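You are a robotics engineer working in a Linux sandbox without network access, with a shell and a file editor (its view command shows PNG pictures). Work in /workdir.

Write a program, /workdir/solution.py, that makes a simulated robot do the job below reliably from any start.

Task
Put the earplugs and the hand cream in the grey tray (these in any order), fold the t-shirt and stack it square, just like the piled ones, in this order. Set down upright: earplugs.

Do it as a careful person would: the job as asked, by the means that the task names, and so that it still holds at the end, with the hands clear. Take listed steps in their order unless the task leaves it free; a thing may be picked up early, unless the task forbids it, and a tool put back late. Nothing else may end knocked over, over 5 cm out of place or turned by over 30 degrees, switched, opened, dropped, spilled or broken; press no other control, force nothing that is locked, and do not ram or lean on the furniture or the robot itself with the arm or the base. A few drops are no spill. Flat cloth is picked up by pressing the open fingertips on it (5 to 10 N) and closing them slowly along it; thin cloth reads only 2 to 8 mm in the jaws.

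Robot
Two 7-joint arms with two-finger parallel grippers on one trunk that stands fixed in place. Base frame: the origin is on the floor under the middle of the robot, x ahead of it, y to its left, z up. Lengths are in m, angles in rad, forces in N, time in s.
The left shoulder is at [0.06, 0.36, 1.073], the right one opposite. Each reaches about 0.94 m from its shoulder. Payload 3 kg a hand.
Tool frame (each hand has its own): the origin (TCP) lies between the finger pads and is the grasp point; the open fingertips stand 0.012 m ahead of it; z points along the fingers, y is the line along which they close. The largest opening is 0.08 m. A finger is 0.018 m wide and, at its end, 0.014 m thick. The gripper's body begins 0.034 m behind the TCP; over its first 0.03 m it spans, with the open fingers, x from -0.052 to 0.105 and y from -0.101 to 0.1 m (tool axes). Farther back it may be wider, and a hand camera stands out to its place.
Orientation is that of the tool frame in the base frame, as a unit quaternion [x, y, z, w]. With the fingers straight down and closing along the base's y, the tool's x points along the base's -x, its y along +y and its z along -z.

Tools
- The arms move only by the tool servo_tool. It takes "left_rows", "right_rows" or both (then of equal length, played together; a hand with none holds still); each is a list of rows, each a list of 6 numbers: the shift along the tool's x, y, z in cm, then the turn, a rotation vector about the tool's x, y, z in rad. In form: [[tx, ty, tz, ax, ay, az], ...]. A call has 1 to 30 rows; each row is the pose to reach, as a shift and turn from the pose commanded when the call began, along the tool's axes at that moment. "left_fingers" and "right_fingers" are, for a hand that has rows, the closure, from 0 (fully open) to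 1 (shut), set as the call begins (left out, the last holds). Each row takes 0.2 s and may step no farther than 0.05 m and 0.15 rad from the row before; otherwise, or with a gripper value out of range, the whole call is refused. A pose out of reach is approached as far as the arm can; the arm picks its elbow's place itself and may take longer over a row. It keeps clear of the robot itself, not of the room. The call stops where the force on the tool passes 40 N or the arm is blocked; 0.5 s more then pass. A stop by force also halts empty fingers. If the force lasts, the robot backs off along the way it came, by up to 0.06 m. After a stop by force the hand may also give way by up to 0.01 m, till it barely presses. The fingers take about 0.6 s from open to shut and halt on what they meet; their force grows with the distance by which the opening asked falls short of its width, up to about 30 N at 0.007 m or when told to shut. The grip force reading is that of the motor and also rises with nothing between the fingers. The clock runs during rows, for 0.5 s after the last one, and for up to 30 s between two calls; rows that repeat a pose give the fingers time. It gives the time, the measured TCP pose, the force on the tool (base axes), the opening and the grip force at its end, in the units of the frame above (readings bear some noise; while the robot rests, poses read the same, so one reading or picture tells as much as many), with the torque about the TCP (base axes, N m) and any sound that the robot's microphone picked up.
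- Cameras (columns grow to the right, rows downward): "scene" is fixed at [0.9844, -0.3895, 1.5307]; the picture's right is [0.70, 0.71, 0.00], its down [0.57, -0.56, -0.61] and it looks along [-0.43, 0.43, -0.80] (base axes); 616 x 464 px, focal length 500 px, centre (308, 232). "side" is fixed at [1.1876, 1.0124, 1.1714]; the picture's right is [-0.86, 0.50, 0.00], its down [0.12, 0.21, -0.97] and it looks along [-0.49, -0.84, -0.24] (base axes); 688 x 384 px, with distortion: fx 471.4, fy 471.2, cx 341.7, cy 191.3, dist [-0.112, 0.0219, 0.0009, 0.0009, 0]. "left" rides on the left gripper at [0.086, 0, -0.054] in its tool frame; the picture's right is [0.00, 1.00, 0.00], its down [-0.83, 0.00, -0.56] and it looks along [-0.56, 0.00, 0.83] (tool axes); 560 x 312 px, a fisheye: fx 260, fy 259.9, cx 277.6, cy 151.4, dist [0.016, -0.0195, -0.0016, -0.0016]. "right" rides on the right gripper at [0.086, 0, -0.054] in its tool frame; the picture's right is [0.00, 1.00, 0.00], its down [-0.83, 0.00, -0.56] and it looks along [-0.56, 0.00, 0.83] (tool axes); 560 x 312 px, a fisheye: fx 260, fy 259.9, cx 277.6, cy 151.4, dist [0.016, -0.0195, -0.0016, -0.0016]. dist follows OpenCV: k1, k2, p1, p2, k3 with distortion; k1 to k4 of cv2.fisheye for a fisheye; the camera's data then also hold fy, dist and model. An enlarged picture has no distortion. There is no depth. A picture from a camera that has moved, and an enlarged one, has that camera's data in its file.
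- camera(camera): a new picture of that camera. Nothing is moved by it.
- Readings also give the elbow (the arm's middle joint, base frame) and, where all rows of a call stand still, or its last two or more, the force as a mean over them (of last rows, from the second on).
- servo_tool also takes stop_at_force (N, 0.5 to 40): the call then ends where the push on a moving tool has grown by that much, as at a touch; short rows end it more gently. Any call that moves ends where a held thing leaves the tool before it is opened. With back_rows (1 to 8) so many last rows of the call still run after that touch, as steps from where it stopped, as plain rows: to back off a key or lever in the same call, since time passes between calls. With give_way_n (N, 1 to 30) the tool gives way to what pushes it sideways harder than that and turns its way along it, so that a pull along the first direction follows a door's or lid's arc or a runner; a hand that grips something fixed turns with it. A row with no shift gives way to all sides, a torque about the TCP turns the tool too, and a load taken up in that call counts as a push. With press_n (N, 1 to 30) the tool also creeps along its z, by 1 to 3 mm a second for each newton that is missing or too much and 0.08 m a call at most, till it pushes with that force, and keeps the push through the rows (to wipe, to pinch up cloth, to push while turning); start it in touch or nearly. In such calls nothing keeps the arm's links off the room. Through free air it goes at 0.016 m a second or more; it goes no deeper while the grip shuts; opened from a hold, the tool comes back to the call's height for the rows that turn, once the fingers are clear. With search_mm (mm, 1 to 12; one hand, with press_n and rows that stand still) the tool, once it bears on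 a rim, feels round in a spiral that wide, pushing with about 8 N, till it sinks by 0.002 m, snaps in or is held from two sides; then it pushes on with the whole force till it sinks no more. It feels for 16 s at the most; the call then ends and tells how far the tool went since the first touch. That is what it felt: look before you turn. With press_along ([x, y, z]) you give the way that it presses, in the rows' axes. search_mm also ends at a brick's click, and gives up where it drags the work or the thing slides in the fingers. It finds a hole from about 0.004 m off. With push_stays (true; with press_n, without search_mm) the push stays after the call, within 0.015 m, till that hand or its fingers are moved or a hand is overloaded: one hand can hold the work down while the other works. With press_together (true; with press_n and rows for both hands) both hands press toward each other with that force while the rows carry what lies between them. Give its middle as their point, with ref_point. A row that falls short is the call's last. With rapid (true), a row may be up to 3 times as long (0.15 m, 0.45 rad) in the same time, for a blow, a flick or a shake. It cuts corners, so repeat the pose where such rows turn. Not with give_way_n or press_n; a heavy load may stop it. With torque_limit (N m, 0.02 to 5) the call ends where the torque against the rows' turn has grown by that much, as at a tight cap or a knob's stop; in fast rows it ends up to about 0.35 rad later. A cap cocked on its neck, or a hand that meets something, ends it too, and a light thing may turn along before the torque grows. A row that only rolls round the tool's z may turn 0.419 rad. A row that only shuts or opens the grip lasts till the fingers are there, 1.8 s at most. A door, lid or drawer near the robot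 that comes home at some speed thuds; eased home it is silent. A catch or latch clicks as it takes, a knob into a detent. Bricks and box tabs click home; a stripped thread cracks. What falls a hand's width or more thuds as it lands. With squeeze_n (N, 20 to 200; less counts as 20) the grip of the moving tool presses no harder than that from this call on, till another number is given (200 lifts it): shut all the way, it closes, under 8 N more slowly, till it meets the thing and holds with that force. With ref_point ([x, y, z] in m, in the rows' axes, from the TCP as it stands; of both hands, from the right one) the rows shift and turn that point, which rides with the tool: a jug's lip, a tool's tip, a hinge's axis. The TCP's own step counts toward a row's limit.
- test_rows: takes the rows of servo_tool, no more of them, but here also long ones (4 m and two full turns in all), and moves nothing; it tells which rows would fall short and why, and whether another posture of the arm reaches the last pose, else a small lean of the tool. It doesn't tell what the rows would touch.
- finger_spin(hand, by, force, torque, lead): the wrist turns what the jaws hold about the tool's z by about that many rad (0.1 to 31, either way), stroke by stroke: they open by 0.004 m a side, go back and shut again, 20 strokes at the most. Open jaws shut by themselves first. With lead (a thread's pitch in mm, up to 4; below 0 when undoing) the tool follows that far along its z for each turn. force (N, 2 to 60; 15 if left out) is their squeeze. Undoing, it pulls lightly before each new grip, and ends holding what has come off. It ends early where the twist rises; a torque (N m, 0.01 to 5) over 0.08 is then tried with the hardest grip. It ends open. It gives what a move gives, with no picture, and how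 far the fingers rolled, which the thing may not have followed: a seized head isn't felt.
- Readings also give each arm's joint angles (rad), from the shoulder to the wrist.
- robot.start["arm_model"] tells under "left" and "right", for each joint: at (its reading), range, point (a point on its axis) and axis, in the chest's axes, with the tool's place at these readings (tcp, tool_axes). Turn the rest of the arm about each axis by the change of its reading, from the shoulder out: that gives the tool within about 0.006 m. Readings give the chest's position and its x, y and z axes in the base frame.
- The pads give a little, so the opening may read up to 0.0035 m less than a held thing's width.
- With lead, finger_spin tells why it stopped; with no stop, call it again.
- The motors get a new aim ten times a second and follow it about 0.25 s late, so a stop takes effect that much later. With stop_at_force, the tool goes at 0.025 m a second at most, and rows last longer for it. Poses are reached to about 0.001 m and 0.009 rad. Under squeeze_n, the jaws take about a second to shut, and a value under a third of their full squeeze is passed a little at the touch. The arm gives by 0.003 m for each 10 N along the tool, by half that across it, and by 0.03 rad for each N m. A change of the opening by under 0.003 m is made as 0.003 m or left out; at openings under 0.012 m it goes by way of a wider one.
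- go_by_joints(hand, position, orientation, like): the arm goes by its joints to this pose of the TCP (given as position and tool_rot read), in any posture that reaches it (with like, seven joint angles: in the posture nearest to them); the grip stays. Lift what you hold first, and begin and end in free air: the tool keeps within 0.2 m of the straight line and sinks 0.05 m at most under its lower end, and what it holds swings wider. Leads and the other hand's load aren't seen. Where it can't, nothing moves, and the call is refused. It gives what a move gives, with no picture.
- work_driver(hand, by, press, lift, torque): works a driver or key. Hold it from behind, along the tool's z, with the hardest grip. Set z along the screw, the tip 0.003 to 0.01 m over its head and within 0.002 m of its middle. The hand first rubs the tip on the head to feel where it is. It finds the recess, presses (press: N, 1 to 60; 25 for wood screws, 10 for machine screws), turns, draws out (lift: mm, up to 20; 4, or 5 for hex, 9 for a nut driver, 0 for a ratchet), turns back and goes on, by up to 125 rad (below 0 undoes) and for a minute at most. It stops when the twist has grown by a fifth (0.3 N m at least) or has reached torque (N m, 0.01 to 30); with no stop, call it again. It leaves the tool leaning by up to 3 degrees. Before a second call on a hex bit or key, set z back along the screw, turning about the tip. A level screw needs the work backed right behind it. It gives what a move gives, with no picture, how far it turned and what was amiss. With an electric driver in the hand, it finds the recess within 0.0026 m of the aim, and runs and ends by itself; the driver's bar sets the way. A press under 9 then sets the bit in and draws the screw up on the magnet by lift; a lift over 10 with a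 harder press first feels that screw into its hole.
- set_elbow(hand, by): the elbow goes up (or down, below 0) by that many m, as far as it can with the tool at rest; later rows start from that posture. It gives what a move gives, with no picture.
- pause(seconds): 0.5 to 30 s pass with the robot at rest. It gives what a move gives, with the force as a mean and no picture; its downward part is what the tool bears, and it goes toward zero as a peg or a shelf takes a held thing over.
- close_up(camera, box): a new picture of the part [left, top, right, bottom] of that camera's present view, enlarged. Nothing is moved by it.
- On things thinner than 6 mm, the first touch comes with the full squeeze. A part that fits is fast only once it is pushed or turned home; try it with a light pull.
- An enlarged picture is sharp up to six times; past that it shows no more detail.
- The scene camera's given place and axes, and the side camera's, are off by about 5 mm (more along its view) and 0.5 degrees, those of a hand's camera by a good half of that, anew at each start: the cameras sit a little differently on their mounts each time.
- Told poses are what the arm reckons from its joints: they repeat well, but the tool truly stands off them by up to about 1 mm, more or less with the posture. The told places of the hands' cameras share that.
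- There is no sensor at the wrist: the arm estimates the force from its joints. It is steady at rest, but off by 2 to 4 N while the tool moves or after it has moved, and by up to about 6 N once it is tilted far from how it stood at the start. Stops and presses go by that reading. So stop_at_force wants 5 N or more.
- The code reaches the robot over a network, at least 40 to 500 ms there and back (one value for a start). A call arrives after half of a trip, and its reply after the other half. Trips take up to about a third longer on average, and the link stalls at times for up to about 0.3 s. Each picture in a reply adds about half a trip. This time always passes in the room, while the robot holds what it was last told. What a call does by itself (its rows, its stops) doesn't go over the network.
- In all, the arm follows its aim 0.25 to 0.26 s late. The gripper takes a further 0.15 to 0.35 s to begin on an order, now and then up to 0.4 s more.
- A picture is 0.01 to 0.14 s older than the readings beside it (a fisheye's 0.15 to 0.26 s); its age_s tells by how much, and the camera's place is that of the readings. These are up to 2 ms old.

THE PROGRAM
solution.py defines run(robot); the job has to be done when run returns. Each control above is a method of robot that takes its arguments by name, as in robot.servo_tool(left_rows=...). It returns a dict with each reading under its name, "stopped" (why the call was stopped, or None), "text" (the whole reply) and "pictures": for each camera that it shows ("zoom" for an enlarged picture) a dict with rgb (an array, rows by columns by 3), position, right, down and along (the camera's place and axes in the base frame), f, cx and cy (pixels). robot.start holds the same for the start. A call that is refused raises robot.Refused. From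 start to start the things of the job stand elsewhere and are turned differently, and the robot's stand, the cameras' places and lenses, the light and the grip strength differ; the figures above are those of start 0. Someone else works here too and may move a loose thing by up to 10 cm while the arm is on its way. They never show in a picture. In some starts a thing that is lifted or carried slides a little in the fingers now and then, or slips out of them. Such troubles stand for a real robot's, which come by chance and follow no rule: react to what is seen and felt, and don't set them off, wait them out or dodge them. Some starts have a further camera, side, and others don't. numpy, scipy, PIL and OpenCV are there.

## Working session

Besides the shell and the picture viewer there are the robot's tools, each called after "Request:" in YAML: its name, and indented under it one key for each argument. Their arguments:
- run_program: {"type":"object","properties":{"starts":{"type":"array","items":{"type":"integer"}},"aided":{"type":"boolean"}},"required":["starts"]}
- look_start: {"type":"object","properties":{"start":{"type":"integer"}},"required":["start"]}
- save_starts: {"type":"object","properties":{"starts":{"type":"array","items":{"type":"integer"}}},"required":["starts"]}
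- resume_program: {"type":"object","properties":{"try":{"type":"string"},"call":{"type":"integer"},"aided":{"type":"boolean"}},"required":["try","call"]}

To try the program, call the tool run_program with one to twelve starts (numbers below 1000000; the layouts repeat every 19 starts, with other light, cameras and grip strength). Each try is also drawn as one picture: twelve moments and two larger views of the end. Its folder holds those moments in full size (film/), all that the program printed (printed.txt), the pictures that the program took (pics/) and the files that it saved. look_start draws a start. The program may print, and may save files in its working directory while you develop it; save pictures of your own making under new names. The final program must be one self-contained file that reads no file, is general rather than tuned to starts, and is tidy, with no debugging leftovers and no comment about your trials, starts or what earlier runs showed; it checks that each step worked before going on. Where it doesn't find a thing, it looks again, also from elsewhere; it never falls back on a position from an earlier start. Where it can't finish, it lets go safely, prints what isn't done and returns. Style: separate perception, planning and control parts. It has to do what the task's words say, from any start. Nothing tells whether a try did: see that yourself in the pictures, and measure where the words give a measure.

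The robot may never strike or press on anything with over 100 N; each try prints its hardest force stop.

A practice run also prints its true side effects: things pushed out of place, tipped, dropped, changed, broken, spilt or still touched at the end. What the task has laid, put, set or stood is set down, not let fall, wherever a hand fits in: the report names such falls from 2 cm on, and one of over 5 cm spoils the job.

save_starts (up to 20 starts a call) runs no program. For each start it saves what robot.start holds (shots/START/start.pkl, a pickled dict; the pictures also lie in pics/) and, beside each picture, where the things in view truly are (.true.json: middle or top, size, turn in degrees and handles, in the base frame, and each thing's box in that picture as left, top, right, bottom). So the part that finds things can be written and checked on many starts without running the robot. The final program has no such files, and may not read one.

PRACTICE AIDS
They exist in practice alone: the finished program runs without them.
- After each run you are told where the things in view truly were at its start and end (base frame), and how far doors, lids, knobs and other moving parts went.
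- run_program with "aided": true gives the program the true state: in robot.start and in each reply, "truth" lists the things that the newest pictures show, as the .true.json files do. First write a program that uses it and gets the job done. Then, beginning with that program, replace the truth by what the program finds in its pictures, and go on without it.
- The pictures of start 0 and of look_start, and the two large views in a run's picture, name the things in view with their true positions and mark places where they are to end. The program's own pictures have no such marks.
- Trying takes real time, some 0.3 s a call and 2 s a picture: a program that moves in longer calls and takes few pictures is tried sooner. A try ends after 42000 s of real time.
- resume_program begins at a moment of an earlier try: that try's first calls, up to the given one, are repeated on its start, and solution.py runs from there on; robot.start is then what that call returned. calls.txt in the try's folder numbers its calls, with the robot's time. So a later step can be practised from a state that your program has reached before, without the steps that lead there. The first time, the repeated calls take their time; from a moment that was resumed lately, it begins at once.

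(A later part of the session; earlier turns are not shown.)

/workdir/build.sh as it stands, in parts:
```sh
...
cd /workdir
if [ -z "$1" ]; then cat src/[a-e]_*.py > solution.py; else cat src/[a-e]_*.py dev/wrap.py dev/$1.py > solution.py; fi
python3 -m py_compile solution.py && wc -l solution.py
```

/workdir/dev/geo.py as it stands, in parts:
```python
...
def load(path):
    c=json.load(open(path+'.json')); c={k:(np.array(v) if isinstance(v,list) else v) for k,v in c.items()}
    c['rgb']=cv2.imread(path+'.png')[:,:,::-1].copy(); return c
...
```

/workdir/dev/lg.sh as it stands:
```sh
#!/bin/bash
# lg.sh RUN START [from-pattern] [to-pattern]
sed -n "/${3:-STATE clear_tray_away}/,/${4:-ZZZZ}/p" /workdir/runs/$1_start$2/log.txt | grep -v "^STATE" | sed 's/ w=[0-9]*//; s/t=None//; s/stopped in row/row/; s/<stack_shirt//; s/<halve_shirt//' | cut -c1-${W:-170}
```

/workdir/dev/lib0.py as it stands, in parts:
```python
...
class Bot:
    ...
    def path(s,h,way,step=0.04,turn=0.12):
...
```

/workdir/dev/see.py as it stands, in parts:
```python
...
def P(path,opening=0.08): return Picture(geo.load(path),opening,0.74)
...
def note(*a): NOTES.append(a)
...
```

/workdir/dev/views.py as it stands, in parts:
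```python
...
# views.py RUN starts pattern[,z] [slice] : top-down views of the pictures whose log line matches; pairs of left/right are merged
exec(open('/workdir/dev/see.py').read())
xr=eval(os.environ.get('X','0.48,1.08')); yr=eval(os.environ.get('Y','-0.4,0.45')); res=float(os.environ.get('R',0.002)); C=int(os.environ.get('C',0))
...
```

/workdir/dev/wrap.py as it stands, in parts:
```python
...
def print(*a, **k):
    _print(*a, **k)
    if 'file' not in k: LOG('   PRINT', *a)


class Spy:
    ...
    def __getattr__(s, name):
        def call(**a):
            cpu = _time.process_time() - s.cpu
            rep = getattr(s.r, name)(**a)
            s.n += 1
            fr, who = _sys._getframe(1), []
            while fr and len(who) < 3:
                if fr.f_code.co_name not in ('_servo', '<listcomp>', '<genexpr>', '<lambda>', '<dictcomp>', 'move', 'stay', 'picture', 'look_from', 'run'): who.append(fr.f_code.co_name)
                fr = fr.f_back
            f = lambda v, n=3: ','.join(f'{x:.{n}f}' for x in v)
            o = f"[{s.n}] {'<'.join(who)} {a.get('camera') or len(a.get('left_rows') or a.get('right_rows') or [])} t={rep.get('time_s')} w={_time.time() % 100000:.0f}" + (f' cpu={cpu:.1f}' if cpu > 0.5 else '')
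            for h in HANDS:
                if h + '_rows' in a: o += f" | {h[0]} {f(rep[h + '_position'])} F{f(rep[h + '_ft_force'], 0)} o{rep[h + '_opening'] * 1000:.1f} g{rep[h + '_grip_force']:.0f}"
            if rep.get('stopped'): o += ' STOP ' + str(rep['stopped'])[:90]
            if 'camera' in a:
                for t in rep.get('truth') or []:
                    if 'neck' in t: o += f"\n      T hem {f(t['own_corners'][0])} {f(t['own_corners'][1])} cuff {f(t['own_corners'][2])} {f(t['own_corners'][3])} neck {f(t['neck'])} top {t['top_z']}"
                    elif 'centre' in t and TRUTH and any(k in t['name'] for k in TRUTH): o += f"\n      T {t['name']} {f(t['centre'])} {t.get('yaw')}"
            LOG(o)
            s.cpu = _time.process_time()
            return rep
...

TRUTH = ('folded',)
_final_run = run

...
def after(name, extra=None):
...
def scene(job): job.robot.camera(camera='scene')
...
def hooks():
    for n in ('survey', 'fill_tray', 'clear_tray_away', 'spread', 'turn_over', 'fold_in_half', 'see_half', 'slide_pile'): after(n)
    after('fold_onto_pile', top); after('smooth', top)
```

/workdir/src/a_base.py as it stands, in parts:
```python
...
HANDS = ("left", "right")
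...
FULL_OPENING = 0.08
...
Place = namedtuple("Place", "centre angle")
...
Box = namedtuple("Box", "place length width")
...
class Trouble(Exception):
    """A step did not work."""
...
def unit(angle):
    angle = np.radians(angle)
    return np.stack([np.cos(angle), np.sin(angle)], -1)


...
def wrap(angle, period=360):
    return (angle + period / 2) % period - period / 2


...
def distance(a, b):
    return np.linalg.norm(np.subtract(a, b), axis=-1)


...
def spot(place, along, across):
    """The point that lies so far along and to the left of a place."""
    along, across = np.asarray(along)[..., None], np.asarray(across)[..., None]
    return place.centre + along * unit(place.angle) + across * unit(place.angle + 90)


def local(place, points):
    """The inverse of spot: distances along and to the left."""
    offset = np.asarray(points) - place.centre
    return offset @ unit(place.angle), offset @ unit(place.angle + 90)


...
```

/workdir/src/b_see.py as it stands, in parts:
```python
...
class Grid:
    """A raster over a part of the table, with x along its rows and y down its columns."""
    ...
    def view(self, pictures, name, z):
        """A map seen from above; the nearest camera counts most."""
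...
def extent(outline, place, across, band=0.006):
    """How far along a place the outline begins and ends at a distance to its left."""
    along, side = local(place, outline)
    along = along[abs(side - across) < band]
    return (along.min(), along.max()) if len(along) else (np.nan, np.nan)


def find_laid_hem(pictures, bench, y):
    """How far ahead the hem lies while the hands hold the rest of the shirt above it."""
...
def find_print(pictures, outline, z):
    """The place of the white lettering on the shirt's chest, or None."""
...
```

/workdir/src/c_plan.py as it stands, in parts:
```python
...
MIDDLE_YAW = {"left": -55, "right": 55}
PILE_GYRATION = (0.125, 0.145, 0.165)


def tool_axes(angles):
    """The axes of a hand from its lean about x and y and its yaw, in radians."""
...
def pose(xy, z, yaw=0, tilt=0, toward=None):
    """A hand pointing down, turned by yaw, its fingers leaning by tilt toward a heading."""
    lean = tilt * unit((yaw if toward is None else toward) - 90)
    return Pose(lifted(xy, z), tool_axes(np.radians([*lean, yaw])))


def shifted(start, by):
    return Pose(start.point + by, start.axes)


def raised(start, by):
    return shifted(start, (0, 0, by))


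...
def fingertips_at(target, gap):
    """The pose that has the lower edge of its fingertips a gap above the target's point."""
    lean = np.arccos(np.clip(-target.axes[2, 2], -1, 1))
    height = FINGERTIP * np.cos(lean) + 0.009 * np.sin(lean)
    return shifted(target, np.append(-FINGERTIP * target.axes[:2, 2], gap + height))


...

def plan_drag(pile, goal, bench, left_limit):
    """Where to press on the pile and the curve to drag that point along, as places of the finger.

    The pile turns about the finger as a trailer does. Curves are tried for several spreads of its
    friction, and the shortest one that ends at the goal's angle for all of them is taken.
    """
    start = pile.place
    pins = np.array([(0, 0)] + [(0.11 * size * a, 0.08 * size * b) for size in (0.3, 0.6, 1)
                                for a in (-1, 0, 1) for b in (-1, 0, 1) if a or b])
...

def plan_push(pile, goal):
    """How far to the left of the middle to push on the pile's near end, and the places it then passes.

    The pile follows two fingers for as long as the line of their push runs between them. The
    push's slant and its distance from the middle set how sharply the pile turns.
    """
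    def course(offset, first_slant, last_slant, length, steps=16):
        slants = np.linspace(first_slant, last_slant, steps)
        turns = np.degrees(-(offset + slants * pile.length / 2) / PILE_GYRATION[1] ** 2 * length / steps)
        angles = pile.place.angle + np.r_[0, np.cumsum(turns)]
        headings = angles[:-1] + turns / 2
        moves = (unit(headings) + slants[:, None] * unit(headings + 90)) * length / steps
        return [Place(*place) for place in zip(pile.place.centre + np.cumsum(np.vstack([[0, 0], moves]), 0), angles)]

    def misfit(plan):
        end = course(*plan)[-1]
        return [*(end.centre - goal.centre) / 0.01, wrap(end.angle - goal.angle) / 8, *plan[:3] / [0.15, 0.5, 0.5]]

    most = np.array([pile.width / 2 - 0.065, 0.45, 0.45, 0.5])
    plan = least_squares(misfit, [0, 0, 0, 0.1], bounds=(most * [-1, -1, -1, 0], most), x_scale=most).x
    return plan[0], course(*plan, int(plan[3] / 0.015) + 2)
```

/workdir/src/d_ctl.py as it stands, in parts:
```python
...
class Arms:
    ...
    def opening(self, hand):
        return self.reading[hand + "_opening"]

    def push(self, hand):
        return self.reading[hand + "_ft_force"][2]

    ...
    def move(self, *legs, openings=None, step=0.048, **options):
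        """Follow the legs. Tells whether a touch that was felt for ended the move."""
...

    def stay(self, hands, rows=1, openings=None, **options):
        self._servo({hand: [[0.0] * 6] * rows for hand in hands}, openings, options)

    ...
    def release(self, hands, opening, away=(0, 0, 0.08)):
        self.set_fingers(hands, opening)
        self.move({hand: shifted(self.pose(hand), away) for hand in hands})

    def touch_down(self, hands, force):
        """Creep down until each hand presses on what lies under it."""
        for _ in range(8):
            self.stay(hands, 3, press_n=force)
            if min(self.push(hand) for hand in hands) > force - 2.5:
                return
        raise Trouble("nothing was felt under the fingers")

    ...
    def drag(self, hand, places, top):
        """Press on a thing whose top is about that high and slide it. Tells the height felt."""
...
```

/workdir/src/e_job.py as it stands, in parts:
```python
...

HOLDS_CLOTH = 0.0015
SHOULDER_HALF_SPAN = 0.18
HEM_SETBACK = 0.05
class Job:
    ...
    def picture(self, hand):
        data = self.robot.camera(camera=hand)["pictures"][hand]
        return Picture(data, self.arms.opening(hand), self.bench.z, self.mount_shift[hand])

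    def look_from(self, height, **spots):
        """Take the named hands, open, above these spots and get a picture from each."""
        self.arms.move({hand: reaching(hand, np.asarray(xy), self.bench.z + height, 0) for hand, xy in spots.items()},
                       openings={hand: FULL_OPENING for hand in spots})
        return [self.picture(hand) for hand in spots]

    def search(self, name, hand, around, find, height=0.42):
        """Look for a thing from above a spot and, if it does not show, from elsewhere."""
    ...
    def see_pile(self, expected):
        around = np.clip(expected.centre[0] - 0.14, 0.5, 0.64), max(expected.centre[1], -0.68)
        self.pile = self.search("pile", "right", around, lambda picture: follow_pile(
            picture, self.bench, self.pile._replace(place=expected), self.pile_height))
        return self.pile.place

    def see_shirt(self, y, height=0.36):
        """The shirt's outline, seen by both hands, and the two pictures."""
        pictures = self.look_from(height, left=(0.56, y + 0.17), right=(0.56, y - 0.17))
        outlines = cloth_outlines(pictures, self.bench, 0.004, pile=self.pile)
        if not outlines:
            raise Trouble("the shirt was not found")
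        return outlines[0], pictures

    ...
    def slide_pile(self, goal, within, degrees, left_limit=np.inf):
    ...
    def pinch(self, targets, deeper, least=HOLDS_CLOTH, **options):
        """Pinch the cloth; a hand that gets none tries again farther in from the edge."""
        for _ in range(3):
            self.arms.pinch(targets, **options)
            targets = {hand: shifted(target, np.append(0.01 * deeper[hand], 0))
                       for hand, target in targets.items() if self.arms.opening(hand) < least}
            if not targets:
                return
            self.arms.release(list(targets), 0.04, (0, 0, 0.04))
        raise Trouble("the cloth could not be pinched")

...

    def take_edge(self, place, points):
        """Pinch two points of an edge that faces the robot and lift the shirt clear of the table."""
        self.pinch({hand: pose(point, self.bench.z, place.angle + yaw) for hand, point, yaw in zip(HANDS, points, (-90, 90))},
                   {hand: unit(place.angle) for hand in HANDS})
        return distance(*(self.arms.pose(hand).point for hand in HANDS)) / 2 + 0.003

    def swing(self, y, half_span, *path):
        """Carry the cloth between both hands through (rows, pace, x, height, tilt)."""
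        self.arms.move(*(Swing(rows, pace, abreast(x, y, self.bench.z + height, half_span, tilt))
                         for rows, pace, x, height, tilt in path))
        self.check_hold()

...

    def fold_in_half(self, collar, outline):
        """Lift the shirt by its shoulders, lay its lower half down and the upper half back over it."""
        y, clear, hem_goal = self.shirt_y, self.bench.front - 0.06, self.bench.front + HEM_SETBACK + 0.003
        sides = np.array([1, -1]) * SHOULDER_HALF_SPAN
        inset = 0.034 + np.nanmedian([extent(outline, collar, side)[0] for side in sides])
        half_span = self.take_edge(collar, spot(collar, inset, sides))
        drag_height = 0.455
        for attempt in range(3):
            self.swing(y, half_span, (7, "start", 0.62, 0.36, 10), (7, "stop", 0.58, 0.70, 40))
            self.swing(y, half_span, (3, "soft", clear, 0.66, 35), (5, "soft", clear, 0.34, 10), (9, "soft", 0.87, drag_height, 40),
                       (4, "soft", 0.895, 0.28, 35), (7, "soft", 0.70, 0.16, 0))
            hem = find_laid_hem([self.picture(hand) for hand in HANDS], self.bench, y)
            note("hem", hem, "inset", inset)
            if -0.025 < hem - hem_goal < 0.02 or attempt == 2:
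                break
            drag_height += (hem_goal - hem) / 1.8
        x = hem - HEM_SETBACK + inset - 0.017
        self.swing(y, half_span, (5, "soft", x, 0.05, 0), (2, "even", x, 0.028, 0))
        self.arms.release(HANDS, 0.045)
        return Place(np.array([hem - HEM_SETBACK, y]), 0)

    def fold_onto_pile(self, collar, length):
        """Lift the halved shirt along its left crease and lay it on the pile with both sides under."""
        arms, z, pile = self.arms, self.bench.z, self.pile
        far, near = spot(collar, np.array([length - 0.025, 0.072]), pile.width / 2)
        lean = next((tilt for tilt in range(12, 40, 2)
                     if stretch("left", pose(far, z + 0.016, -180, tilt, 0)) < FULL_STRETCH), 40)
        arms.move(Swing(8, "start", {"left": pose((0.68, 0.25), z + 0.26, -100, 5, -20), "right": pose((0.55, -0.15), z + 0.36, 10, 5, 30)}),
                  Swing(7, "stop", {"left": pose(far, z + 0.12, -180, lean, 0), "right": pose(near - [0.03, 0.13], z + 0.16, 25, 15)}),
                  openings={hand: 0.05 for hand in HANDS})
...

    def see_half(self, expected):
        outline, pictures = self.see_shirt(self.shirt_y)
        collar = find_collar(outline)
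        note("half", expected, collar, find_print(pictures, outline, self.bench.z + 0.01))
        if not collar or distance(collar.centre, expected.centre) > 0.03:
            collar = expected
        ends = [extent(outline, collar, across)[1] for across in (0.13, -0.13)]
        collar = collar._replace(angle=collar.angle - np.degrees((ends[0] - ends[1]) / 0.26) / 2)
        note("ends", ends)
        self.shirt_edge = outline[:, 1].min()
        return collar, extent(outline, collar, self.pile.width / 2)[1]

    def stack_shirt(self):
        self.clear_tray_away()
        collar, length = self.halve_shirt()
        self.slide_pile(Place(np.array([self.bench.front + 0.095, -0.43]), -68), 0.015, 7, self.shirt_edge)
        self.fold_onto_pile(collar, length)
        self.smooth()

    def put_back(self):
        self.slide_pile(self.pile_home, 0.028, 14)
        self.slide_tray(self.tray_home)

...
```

View /workdir/v/o.png

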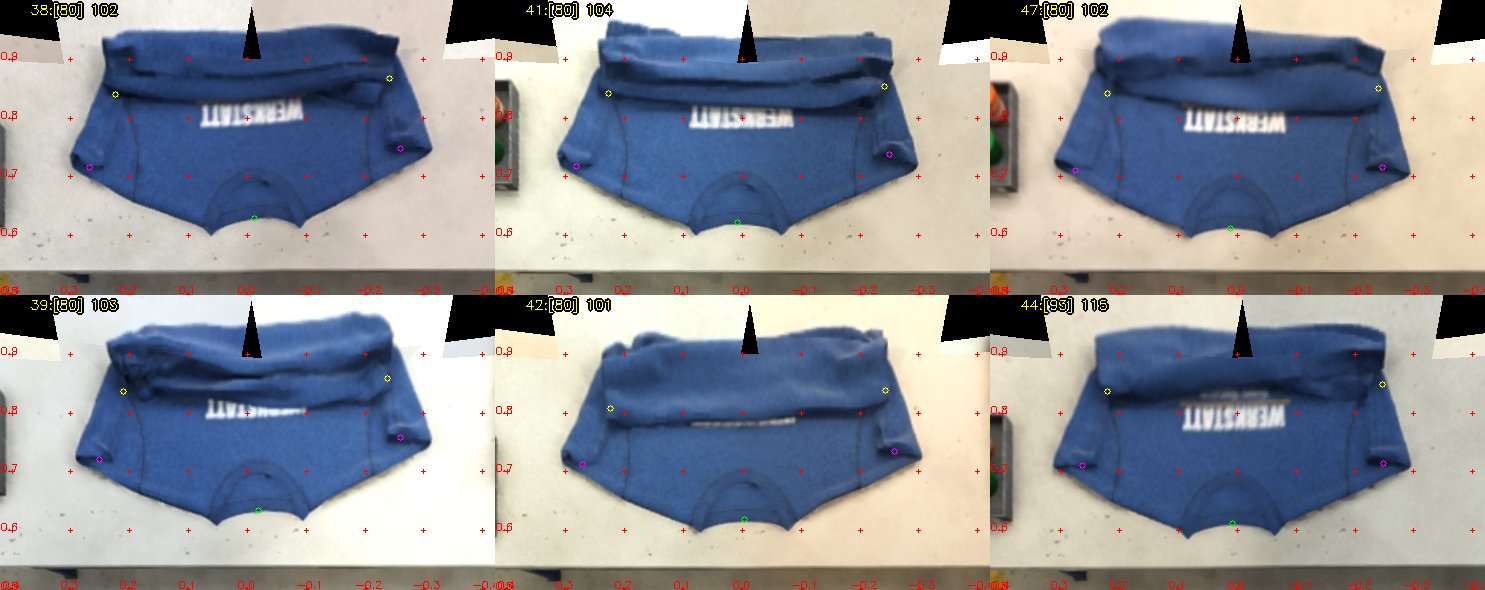

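```bash
cd /workdir && for s in 38 41 47 39 42 44; do W=200 dev/lg.sh 034 $s "STATE turn_over" "STATE see_half" | grep "set_fingers<pinch\|swing" | sed -n '1,2p;$p' | sed 's/F[-0-9,]* //g; s/t=[0-9.]*//' | cut -c1-130; done; ls runs/023_start3/pics | tr '\n' ' ' | cut -c1-1500
```

```text
[84] set_fingers<pinch<pinch 1  | l 0.682,0.170,0.754 o4.7 g11 | r 0.710,-0.188,0.755 o3.8 g41
[85] swing<fold_in_half 14  | l 0.584,0.225,1.436 o4.4 g10 | r 0.581,-0.137,1.436 o3.6 g41
[97] swing<fold_in_half 7  | l 0.571,0.228,0.767 o4.0 g8 | r 0.570,-0.137,0.769 o3.2 g41
[84] set_fingers<pinch<pinch 1  | l 0.693,0.185,0.755 o4.5 g9 | r 0.693,-0.173,0.755 o4.2 g30
[85] swing<fold_in_half 14  | l 0.583,0.226,1.438 o4.2 g8 | r 0.582,-0.138,1.436 o4.2 g30
[97] swing<fold_in_half 7  | l 0.578,0.227,0.769 o3.6 g6 | r 0.578,-0.137,0.769 o3.6 g30
[84] set_fingers<pinch<pinch 1  | l 0.683,0.189,0.755 o4.6 g11 | r 0.684,-0.171,0.755 o3.8 g40
[85] swing<fold_in_half 14  | l 0.583,0.226,1.437 o4.3 g10 | r 0.580,-0.142,1.438 o3.7 g41
[97] swing<fold_in_half 7  | l 0.594,0.228,0.768 o3.7 g8 | r 0.594,-0.138,0.769 o3.2 g41
[84] set_fingers<pinch<pinch 1  | l 0.695,0.164,0.754 o4.3 g8 | r 0.719,-0.196,0.755 o2.7 g6
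[85] swing<fold_in_half 14  | l 0.583,0.229,1.435 o4.0 g7 | r 0.580,-0.138,1.437 o2.7 g5
[97] swing<fold_in_half 7  | l 0.637,0.228,0.768 o3.2 g6 | r 0.636,-0.139,0.768 o2.5 g6
[84] set_fingers<pinch<pinch 1  | l 0.684,0.180,0.754 o3.8 g24 | r 0.693,-0.179,0.755 o4.2 g6
[85] swing<fold_in_half 14  | l 0.581,0.230,1.437 o3.8 g24 | r 0.583,-0.136,1.436 o3.8 g5
[97] swing<fold_in_half 7  | l 0.624,0.228,0.769 o3.2 g24 | r 0.623,-0.139,0.769 o3.2 g4
[97] set_fingers<pinch<pinch 1  | l 0.676,0.193,0.755 o4.0 g24 | r 0.686,-0.166,0.756 o2.2 g24
[98] swing<fold_in_half 14  | l 0.582,0.227,1.437 o4.0 g24 | r 0.585,-0.137,1.437 o2.2 g24
[110] swing<fold_in_half 7  | l 0.625,0.227,0.768 o3.6 g24 | r 0.624,-0.137,0.768 o2.2 g24
000_left.json 000_left.png 000_right.json 000_right.png 000_scene.json 000_scene.png 000_side.json 000_side.png 002_right.json 002_right.png 003_left.json 003_left.png 005_left.json 005_left.png 017_left.json 017_left.png 028_left.json 028_left.png 035_left.json 035_left.png 056_right.json 056_right.png 057_left.json 057_left.png 059_right.json 059_right.png 068_right.json 068_right.png 077_right.json 077_right.png 079_right.json 079_right.png 080_left.json 080_left.png 088_scene.json 088_scene.png 090_scene.json 090_scene.png 096_right.json 096_right.png 097_left.json 097_left.png 104_scene.json 104_scene.png 106_scene.json 106_scene.png 107_left.json 107_left.png 109_right.json 109_right.png 110_left.json 110_left.png 112_scene.json 112_scene.png 116_right.json 116_right.png 117_left.json 117_left.png 
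```

```bash
cd /workdir && cat > /tmp/t3.py <<'E'
exec(open('/workdir/dev/see.py').read())
ims=[]
for s in (3,4,6,0,1,5):
    fs=sorted(glob.glob(f'/workdir/runs/023_start{s}/pics/*.png'))
    sc=[f for f in fs if 'scene' in f and '/000' not in f]
    ps=[P(f[:-4]) for f in fs[-2:]]
    g=Grid((0.48,0.96),(-0.28,0.36),0.0018); ch=[]
    for k in range(3):
        for p in ps: p.maps['c']=p.maps['rgb'][...,k]
        ch.append(np.nan_to_num(g.view(ps,'c',0.745)))
    im=np.ascontiguousarray(np.stack(ch[::-1],-1).clip(0,255).astype(np.uint8).transpose(1,0,2)[::-1,::-1])
    cv2.putText(im,str(s),(5,20),0,0.7,(0,0,255),2)
    ims.append(np.vstack([im]+[cv2.resize(cv2.imread(f),(im.shape[1],im.shape[0])) for f in sc[2:4]]))
cv2.imwrite('/workdir/v/o.png',cv2.resize(np.hstack(ims),None,fx=0.85,fy=0.85,interpolation=cv2.INTER_AREA))
E
python3 /tmp/t3.py; for s in 3 4 6 0 1 5; do grep -h "opening\| o=\|pinch" runs/023_start$s/log.txt 2>/dev/null | tail -1 | cut -c1-200; done; ls runs/023_start3
```

```text
calls.txt
film
film.png
log.txt
pics
printed.txt
solution.pyTraceback (most recent call last):
  File "/tmp/t3.py", line 6, in <module>
    ps=[P(f[:-4]) for f in fs[-2:]]
        ~^^^^^^^^
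  File "<string>", line 5, in P
  File "b_see", line 12, in __init__
    cv2.putText(im,str(s),(5,20),0,0.7,(0,0,255),2)
                ^^^^^^^^^^^^^^^^^^^^^^^^^^^^^^^^^^^
  File "b_see", line 41, in sample
  File "b_see", line 36, in pixels
KeyError: 'dist'
```

View /workdir/v/o.png

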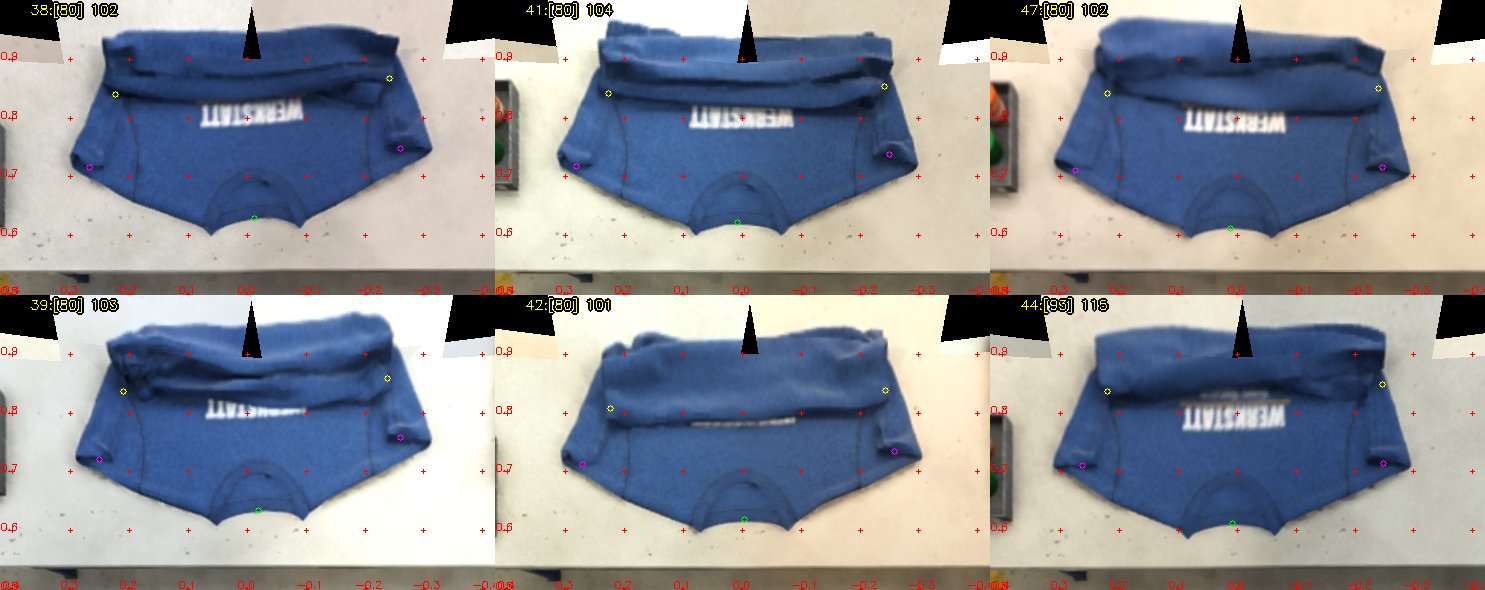

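```bash
cd /workdir && sed -i "s/ps=\[P(f\[:-4\]) for f in fs\[-2:\]\]/k=fs.index(sc[4]); ps=[P(f[:-4]) for f in fs[k+1:k+3]]/" /tmp/t3.py && python3 /tmp/t3.py
```

```text
Traceback (most recent call last):
  File "/tmp/t3.py", line 6, in <module>
    k=fs.index(sc[4]); ps=[P(f[:-4]) for f in fs[k+1:k+3]]
               ~~^^^
IndexError: list index out of range
```

View /workdir/v/o.png

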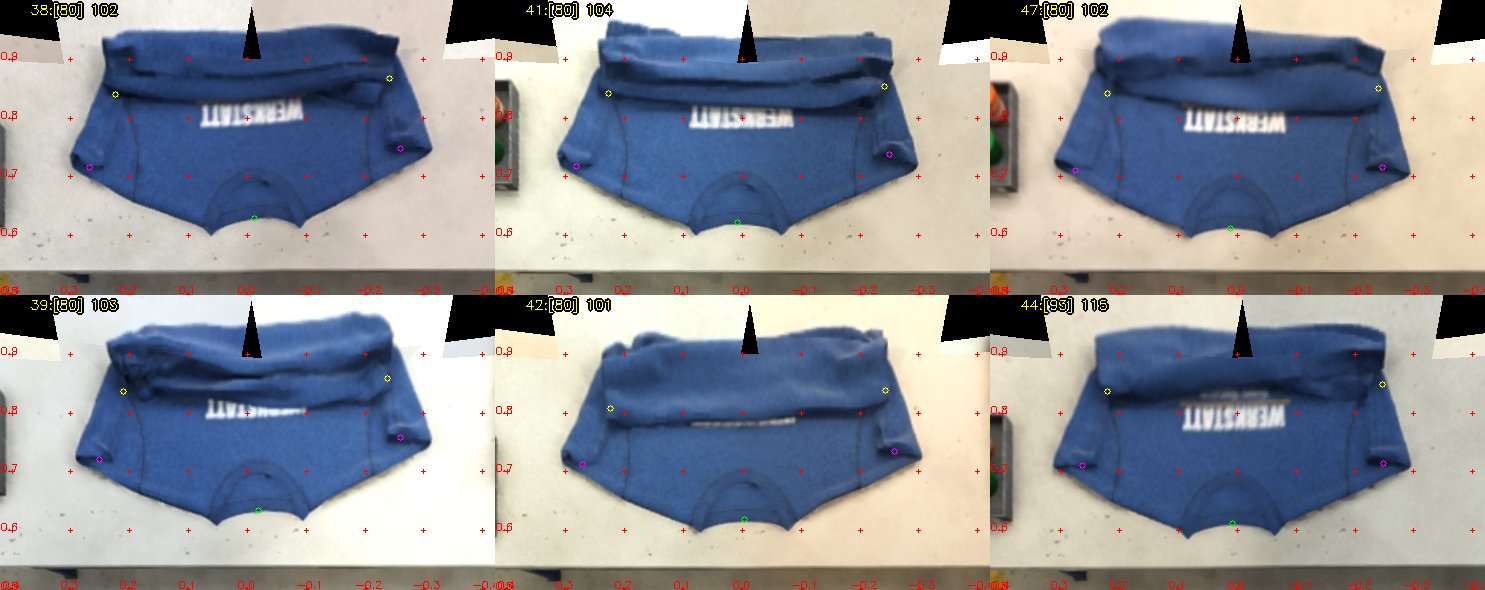

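```bash
cd /workdir && for s in 3 4 6 0 1 5; do ls runs/023_start$s/pics | grep png | tail -n 14 | sed 's/.png//' | tr '\n' ' '; echo; done
```

```text
079_right 080_left 088_scene 090_scene 096_right 097_left 104_scene 106_scene 107_left 109_right 110_left 112_scene 116_right 117_left 
029_left 036_left 056_right 057_left 059_right 068_right 077_right 086_right 088_right 089_left 095_scene 097_scene 103_right 104_left 
086_left 088_scene 092_right 093_left 096_right 104_right 112_right 120_scene 121_left 123_scene 125_scene 129_scene 130_right 131_right 
097_scene 103_right 104_left 110_scene 112_scene 113_left 115_right 116_left 118_scene 122_right 123_left 125_right 133_scene 134_left 
079_scene 081_scene 082_left 084_right 085_left 087_scene 091_right 092_left 095_right 103_right 111_right 119_right 126_scene 127_left 
000_scene 000_side 002_right 003_left 006_left 017_left 028_left 034_left 055_right 056_left 064_scene 066_scene 072_right 073_left 
```

```bash
cd /workdir && cat > /tmp/t3.py <<'E'
exec(open('/workdir/dev/see.py').read())
ims=[]
for s,a,b in ((3,116,117),(6,92,93),(0,122,123),(1,91,92)):
    ps=[P(glob.glob(f'/workdir/runs/023_start{s}/pics/{n:03d}*.png')[0][:-4]) for n in (a,b)]
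    g=Grid((0.48,0.96),(-0.28,0.36),0.0018); ch=[]
    for k in range(3):
        for p in ps: p.maps['c']=p.maps['rgb'][...,k]
        ch.append(np.nan_to_num(g.view(ps,'c',0.745)))
    im=np.ascontiguousarray(np.stack(ch[::-1],-1).clip(0,255).astype(np.uint8).transpose(1,0,2)[::-1,::-1])
    cv2.putText(im,f'{s} w={(0.20,0.17)[[3,0,4,1,6,5].index(s)%2]}',(5,20),0,0.7,(0,0,255),2)
    sc=[f for f in sorted(glob.glob(f'/workdir/runs/023_start{s}/pics/*scene.png')) if int(os.path.basename(f)[:3])<a][-3:-1]
    ims.append(np.vstack([im]+[cv2.resize(cv2.imread(f),(im.shape[1],im.shape[0])) for f in sc]))
cv2.imwrite('/workdir/v/p.png',np.hstack(ims))
E
python3 /tmp/t3.py && echo ok
```

```text
ok
```

View /workdir/v/p.png

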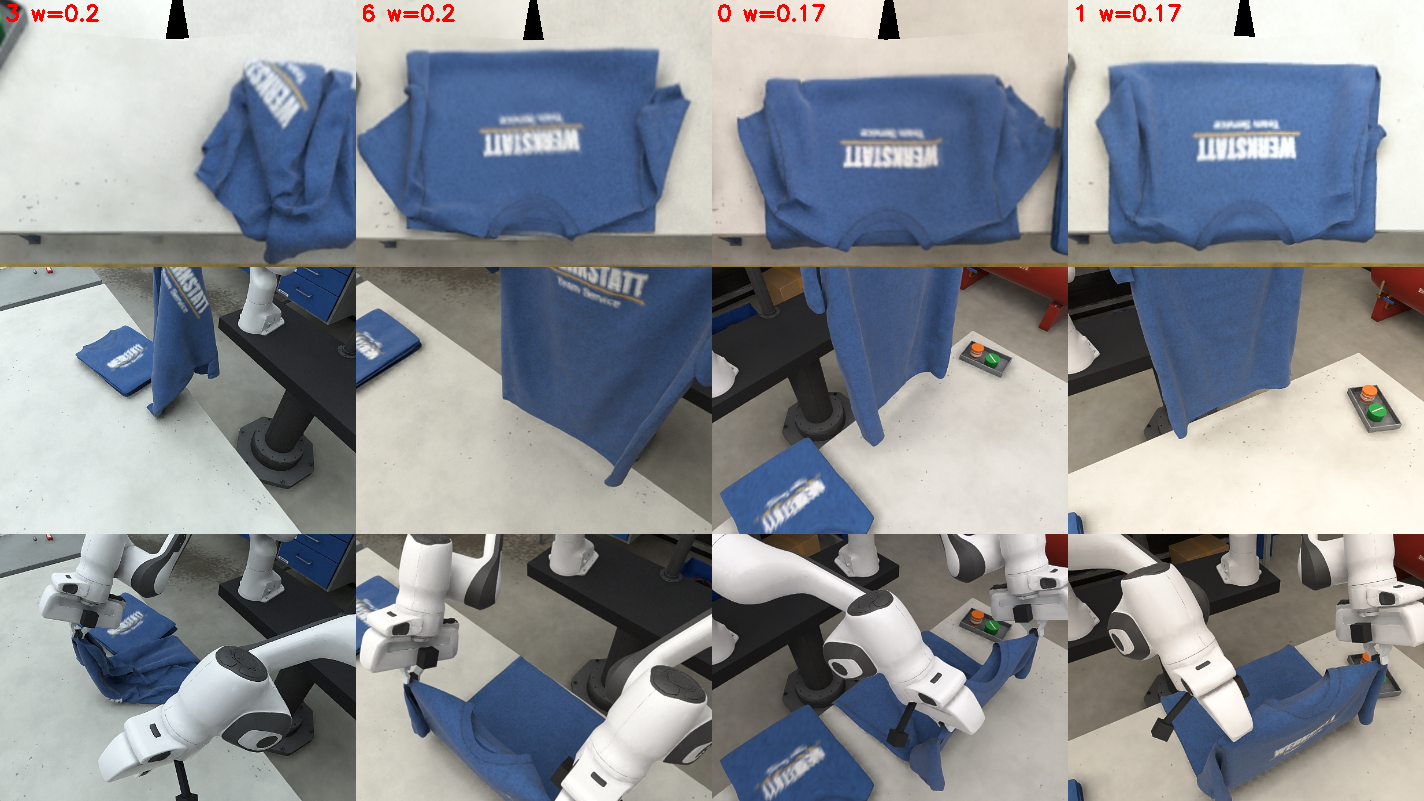

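```bash
cd /workdir && cp -r src src_v2 && python3 - <<'E'
p='src/c_plan.py'; s=open(p).read()
s=s[:s.index('def plan_push')]+'''def plan_push(pile, goal):
    """The places that two fingers pass as they push the pile by its lower end, and where it stops.

    The pile follows the fingers like a cart. How sharply it turns is set by their offset from its
    middle and by the slant of their push, which also makes them creep along its rim.
    """
    def course(offset, first_slant, last_slant, length, steps=16):
        slants = np.linspace(first_slant, last_slant, steps)
        offsets = offset + PUSH_CREEP * np.r_[0, np.cumsum(slants)] * length / steps
        turns = np.degrees(-(offsets[1:] + slants * pile.length / 2) / PILE_GYRATION[1] ** 2 * length / steps)
        angles = pile.place.angle + np.r_[0, np.cumsum(turns)]
        headings = angles[1:] - turns / 2
        moves = (unit(headings) + slants[:, None] * unit(headings + 90)) * length / steps
        return Place(pile.place.centre + np.cumsum(np.vstack([[0, 0], moves]), 0), angles), offsets

    def misfit(plan):
        (centres, angles), _ = course(*plan)
        return [*(centres[-1] - goal.centre) / 0.01, wrap(angles[-1] - goal.angle) / 8, *plan[:3] / [0.15, 0.5, 0.5]]

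    most = np.array([pile.width / 2 - 0.08, 0.45, 0.45, 0.5])
    plan = least_squares(misfit, [0, 0, 0, 0.1], bounds=(most * [-1, -1, -1, 0], most), x_scale=most).x
    places, offsets = course(*plan, int(plan[3] / 0.015) + 2)
    fingers = spot(places, -pile.length / 2 - 0.012, offsets)
    return [Place(*place) for place in zip(fingers, places.angle)], Place(places.centre[-1], places.angle[-1])


'''
s=s.replace("PILE_GYRATION = (0.125, 0.145, 0.165)\n","PILE_GYRATION = (0.125, 0.145, 0.165)\nPUSH_CREEP = 0.25\nEASY_JOINTS = [0, 0.3, 0, 1.8, 0, 1.2, 0]\n")
open(p,'w').write(s)

p='src/d_ctl.py'; s=open(p).read()
s=s.replace("def push(self, hand):\n        return self.reading[hand + \"_ft_force\"][2]","def load(self, hand):\n        return self.reading[hand + \"_ft_force\"][2]").replace("self.push(hand)","self.load(hand)")
s=s.replace('''    def stay(self''','''    def unwind(self, hand):
        """Bring the elbow back above the arm if it has swung aside. The hand must be in free air."""
        if abs(self.reading[hand + "_joint angles"][2]) > 0.45:
            try:
                self.reading = self.robot.go_by_joints(hand=hand, position=self.reading[hand + "_position"],
                                                       orientation=self.reading[hand + "_tool_rot"], like=EASY_JOINTS)
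            except self.robot.Refused:
                self.reading = self.robot.set_elbow(hand=hand, by=0.3)

    def stay(self''')
s=s.rstrip('\n')+'''

    def push(self, hand, places, z):
        """Push a thing along the table with the open fingers, their tips just above the height z."""
        places = [places[0]._replace(centre=spot(places[0], back, 0)) for back in (-0.04, -0.022, -0.008)] + places
        poses = [fingertips_at(pose(place.centre, z, place.angle, 4), 0.003) for place in places]
        self.move(*({hand: raised(poses[0], gap)} for gap in (0.1, 0.02, 0)), openings={hand: FULL_OPENING})
        self.move(*({hand: target} for target in poses[1:]))
        back = shifted(poses[-1], np.append(-0.035 * unit(places[-1].angle), 0.005))
        self.move({hand: back}, {hand: raised(back, 0.1)})

'''
open(p,'w').write(s)

p='src/e_job.py'; s=open(p).read()
s=s.replace('''                       openings={hand: FULL_OPENING for hand in spots})
        return [self.picture(hand) for hand in spots]''','''                       openings={hand: FULL_OPENING for hand in spots})
        for hand in spots:
            self.arms.unwind(hand)
        return [self.picture(hand) for hand in spots]''')
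s=s.replace('''    # Shirt
''','''    def return_pile(self):
        """Push the pile home from its side, since pressing on it would shift the shirt that it carries."""
        home = self.pile_home
        place = self.see_pile(self.pile.place)
        for _ in range(4):
            if misplacement(place, home) < 0.03:
                return
            fingers, end = plan_push(self.pile, home)
            note("push", fingers[0], fingers[-1], end)
            if misplacement(end, home) < min(0.04, misplacement(place, home) - 0.008):
                self.arms.push("right", fingers, self.bench.z)
            elif misplacement(place, home) < 0.04:
                return
            else:
                self.arms.drag("right", plan_drag(self.pile, home, self.bench, np.inf), self.bench.z + self.pile_height)
                end = home
            place = self.see_pile(end)
            note("pile", place, "home", home)
        raise Trouble("the pile could not be put back")

    # Shirt
''')
s=s.replace("        self.slide_pile(self.pile_home, 0.028, 14)\n","        self.return_pile()\n")
s=s.replace('''        """Pinch the cloth; a hand that gets none tries again farther in from the edge."""
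        for _ in range(3):
            self.arms.pinch(targets, **options)
            targets = {hand: shifted(target, np.append(0.01 * deeper[hand], 0))
                       for hand, target in targets.items() if self.arms.opening(hand) < least}
            if not targets:
                return
            self.arms.release(list(targets), 0.04, (0, 0, 0.04))
''','''        """Pinch the cloth; a hand that gets too few layers tries again farther in from the edge."""
        for enough in (least, least, HOLDS_CLOTH, HOLDS_CLOTH):
            self.arms.pinch(targets, **options)
            targets = {hand: shifted(target, np.append(0.01 * deeper[hand], 0))
                       for hand, target in targets.items() if self.arms.opening(hand) < enough}
            if not targets:
                return
            self.arms.release(list(targets), 0.04, (0, 0, 0.04))
''')
s=s.replace('''    def take_edge(self, place, points):
        """Pinch two points of an edge that faces the robot and lift the shirt clear of the table."""
        self.pinch({hand: pose(point, self.bench.z, place.angle + yaw) for hand, point, yaw in zip(HANDS, points, (-90, 90))},
                   {hand: unit(place.angle) for hand in HANDS})
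''','''    def take_edge(self, place, points, **options):
        """Pinch two points of an edge that faces the robot. Tells how far apart to hold them, halved."""
        self.pinch({hand: pose(point, self.bench.z, place.angle + yaw) for hand, point, yaw in zip(HANDS, points, (-90, 90))},
                   {hand: unit(place.angle + way) for hand, way in zip(HANDS, (-60, 60))}, **options)
''')
a=s.index('    def fold_in_half'); b=s.index('    def fold_onto_pile')
s=s[:a]+'''    def fold_in_half(self, collar, outline):
        """Lift the shirt by its shoulders, lay its lower half down and the upper half back over it."""
        y, hem_goal = self.shirt_y, self.bench.front + 0.024
        sides = np.array([1, -1]) * SHOULDER_HALF_SPAN
        inset = 0.034 + np.nanmedian([extent(outline, collar, side)[0] for side in sides])
        half_span = self.take_edge(collar, spot(collar, inset, sides), least=HOLDS_TWO_LAYERS, force=9)
        drag_height = 0.403 - 1.25 * (inset - 0.085)
        for attempt in range(3):
            hem = self.lay_lower_half(half_span, drag_height)
            note("hem", hem, "inset", inset, "height", drag_height)
            if abs(hem - hem_goal) < 0.02:
                break
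            drag_height += (hem_goal - hem) / 3.2
        x = hem - HEM_SETBACK + inset - 0.017
        self.swing(y, half_span, (5, "soft", x + 0.005, 0.075, 0), (3, "even", x, 0.028, 0))
        self.arms.release(HANDS, 0.045)
        return Place(np.array([hem - HEM_SETBACK, y]), 0)

    def lay_lower_half(self, half_span, drag_height):
        """Draw the hanging shirt over the table's edge and begin to fold it back. Tells where the hem lies."""
        y, clear = self.shirt_y, self.bench.front - 0.06
        self.swing(y, half_span, (7, "start", 0.62, 0.36, 10), (7, "stop", 0.58, 0.70, 40))
        self.swing(y, half_span, (3, "soft", clear, 0.66, 35), (5, "soft", clear, 0.34, 10), (9, "soft", 0.87, drag_height, 40),
                   (4, "soft", 0.895, 0.28, 35), (7, "soft", 0.70, 0.16, 0))
        return find_laid_hem([self.picture(hand) for hand in HANDS], self.bench, y)

'''+s[b:]
a=s.index('    def see_half'); b=s.index('    def stack_shirt')
s=s[:a]+'''    def see_half(self, expected):
        """The place of the halved shirt's collar, with the middle line taken from the print, and its length."""
        outline, pictures = self.see_shirt(self.shirt_y)
        logo = find_print(pictures, outline, self.bench.z + 0.01)
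        if not logo or abs(logo.angle) > 10:
            raise Trouble("the shirt does not lie folded in half")
        ends = [extent(outline, logo, across)[1] for across in (0.13, -0.13)]
        logo = logo._replace(angle=logo.angle - np.degrees((ends[0] - ends[1]) / 0.26) / 2)
        collar = Place(spot(logo, local(logo, expected.centre)[0], 0), logo.angle)
        note("half", expected, logo, ends)
        self.shirt_edge = outline[:, 1].min()
        return collar, extent(outline, collar, self.pile.width / 2)[1]

'''+s[b:]
s=s.replace("HOLDS_CLOTH = 0.0015\n","HOLDS_CLOTH, HOLDS_TWO_LAYERS = 0.0015, 0.0033\n")
open(p,'w').write(s)

p='src/c_plan.py'; s=open(p).read()
s=s.replace('''def plan_drag(''','''def misplacement(place, goal):
    """How far a place is from a goal, with 6 degrees counting as much as a centimetre."""
    return max(distance(place.centre, goal.centre), abs(wrap(place.angle - goal.angle)) / 600)


def plan_drag(''')
open(p,'w').write(s)

p='dev/wrap.py'; s=open(p).read()
s=s.replace('''g{rep[h + '_grip_force']:.0f}"''','''g{rep[h + '_grip_force']:.0f}" + (' q' + f(rep[h + '_joint angles'], 1) if QLOG else '')
                if a.get('hand') == h: o += f" | {name} {h[0]} {f(rep[h + '_position'])} q{f(rep[h + '_joint angles'], 1)}"''')
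s=s.replace('''top {t['top_z']}"''','''top {t['top_z']} C {' '.join(f(c[:2]) for c in t['corners'])}"''')
s=s.replace("TRUTH = ('folded',)","TRUTH = ('folded',)\nQLOG = True")
s=s.replace("'see_half', 'slide_pile'): after(n)","'see_half', 'slide_pile', 'return_pile'): after(n)")
open(p,'w').write(s)
E
cat > /tmp/t2.py <<'E'
exec(open('/workdir/dev/see.py').read())
exec(open('/workdir/src/c_plan.py').read())
H={k:Place(*v) for k,v in pickle.load(open('/workdir/dev/homes.pkl','rb')).items()}
H[90]=Place(np.array([0.725,-0.55]),15); H[91]=Place(np.array([0.73,-0.73]),15); H[92]=Place(np.array([0.83,-0.55]),15); H[93]=Place(np.array([0.73,-0.55]),-15)
for s,home in sorted(H.items()):
    pl,e=plan_push(Box(Place(np.array([0.63,-0.43]),-66),0.335,0.27),home)
    print(s,home.centre,round(home.angle),'n %d miss %.3f %.0f'%(len(pl),distance(e.centre,home.centre),e.angle-home.angle),'off %.3f %.3f'%(local(Place(np.array([0.63,-0.43]),-66),pl[0].centre)[1],local(e,pl[-1].centre)[1]),pl[0].centre,pl[-1].centre)
E
python3 /tmp/t2.py; cat dev/dry3.py | cut -c1-200; python3 -c "
import json
for t in json.load(open('/workdir/shots/3/pics/000_scene.true.json'))['things']:
    if 'neck' in t: print(t)"
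```

```text
0 [ 0.749 -0.656] 4 n 19 miss 0.006 -9 off -0.003 -0.030 [ 0.555 -0.267] [ 0.573 -0.67 ]
1 [ 0.828 -0.582] -3 n 21 miss 0.002 -0 off -0.055 -0.064 [ 0.507 -0.288] [ 0.645 -0.64 ]
3 [ 0.802 -0.709] 6 n 24 miss 0.001 -4 off 0.011 -0.023 [ 0.567 -0.262] [ 0.625 -0.739]
4 [ 0.801 -0.583] 1 n 19 miss 0.002 -1 off -0.055 -0.068 [ 0.507 -0.288] [ 0.622 -0.653]
6 [ 0.789 -0.71 ] 0 n 23 miss 0.001 -3 off 0.011 -0.021 [ 0.567 -0.261] [ 0.61 -0.72]
8 [ 0.795 -0.687] 2 n 22 miss 0.001 -2 off -0.006 -0.033 [ 0.552 -0.268] [ 0.616 -0.718]
9 [ 0.801 -0.719] 3 n 24 miss 0.001 -3 off 0.013 -0.021 [ 0.569 -0.261] [ 0.622 -0.737]
13 [ 0.786 -0.664] -13 n 21 miss 0.001 -1 off -0.020 -0.036 [ 0.539 -0.274] [ 0.603 -0.655]
16 [ 0.799 -0.663] -8 n 22 miss 0.001 -1 off -0.024 -0.041 [ 0.535 -0.276] [ 0.616 -0.676]
18 [ 0.738 -0.704] -1 n 21 miss 0.009 -15 off 0.025 -0.007 [ 0.58  -0.256] [ 0.571 -0.661]
90 [ 0.725 -0.55 ] 15 n 14 miss 0.027 -19 off -0.055 -0.072 [ 0.507 -0.288] [ 0.54  -0.635]
91 [ 0.73 -0.73] 15 n 22 miss 0.018 -33 off 0.033 -0.000 [ 0.587 -0.252] [ 0.576 -0.671]
92 [ 0.83 -0.55] 15 n 21 miss 0.025 -4 off -0.055 -0.069 [ 0.507 -0.288] [ 0.674 -0.675]
93 [ 0.73 -0.55] -15 n 14 miss 0.010 -6 off -0.055 -0.064 [ 0.507 -0.288] [ 0.538 -0.554]
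import sys; sys.path.insert(0,'/workdir/dev')
from mock import Mock
import glob
for f in sorted(glob.glob('/workdir/src/[a-e]_*.py')): exec(compile(open(f).read(),f,'exec'))
class M(Mock):
    def servo_tool(s,**a):
        r=Mock.servo_tool(s,**a)
        for h in HANDS:
            r[h+'_ft_force']=[0,0,a.get('press_n',0)]
            if r[h+'_opening']<0.004: r[h+'_opening']=0.005
        return r
def make(d=0.0,pile=((0.79,-0.71),5)):
    m=M(3); job=Job(m); job.bench=Bench(0.74,0.54,0.496+d); job.pile=Box(Place(np.array(pile[0])+[0,d],pile[1]),0.329,0.269); job.pile_home=job.pile.place
    job.tray=Place(np.array([0.75,min(0.436+d,0.47)]),0); job.shirt_y=0.045
    job.picture=lambda h:None
    job.look_from(0.36,left=(0.62,0.42),right=(0.62,-0.58))
    return m,job
if __name__=='__main__':
  for d in (0,0.15):
    m,job=make(d); print('d',d,'lane',job.lane())
    def cuffs():
        job.look_from(0.3,right=(0.56,-0.29+d)); job.look_from(0.2,right=(0.585,-0.3+d))
        return Corner(np.array([0.588,-0.256+d]),90,15,0),Corner(np.array([0.663,-0.343+d]),90,15,0)
    job.see_cuffs=cuffs
    def stage(n): print(' --',n,'call',m.n,'t',round(m.t))
    job.spread(); stage('spread')
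    job.look_from(0.36,left=(0.56,0.17),right=(0.56,-0.17)); job.turn_over(Place(np.array([0.6,0.0]),2),0.47); stage('turned')
    job.look_from(0.36,left=(0.56,0.17),right=(0.56,-0.17))
    find_laid_hem=lambda *a:0.59; extent=lambda *a:(0.03,0.36)
    job.fold_in_half(Place(np.array([0.62,0.0]),0),None); stage('halved')
    job.look_from(0.36,left=(0.56,0.215),right=(0.56,-0.125))
    goal=Place(np.array([0.635,-0.43]),-68)
    job.look_from(0.42,right=(0.64,max(-0.68,job.pile.place.centre[1])))
    job.arms.drag('right',plan_drag(job.pile,goal,job.bench,-0.25),0.779); job.pile=job.pile._replace(place=goal); job.pile_height=0.039
    job.look_from(0.42,right=(0.5,-0.43)); stage('pile')
    job.fold_onto_pile(Place(np.array([0.545,0.045]),0),0.36); stage('stacked'); job.smooth(); stage('smooth')
    job.look_from(0.42,right=(0.5,-0.43)); job.arms.drag('right',plan_drag(job.pile,job.pile_home,job.bench,np.inf),0.8); stage('back')
{'name': 'work t-shirt', 'centre': [0.79, -0.291, 0.757], 'corners': [[0.93, -0.49, 0.742], [0.865, -0.019, 0.749], [0.688, -0.095, 0.741], [0.742, -0.522, 0.749]], 'top_z': 0.814, 'own_corners': [[0.758, -0.438, 0.742], [0.78, -0.432, 0.741], [0.596, -0.231, 0.741], [0.687, -0.324, 0.746]], 'lies_open': 0.32, 'neck': [0.854, -0.038, 0.746], 'box': [106, 144, 289, 328]}
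```

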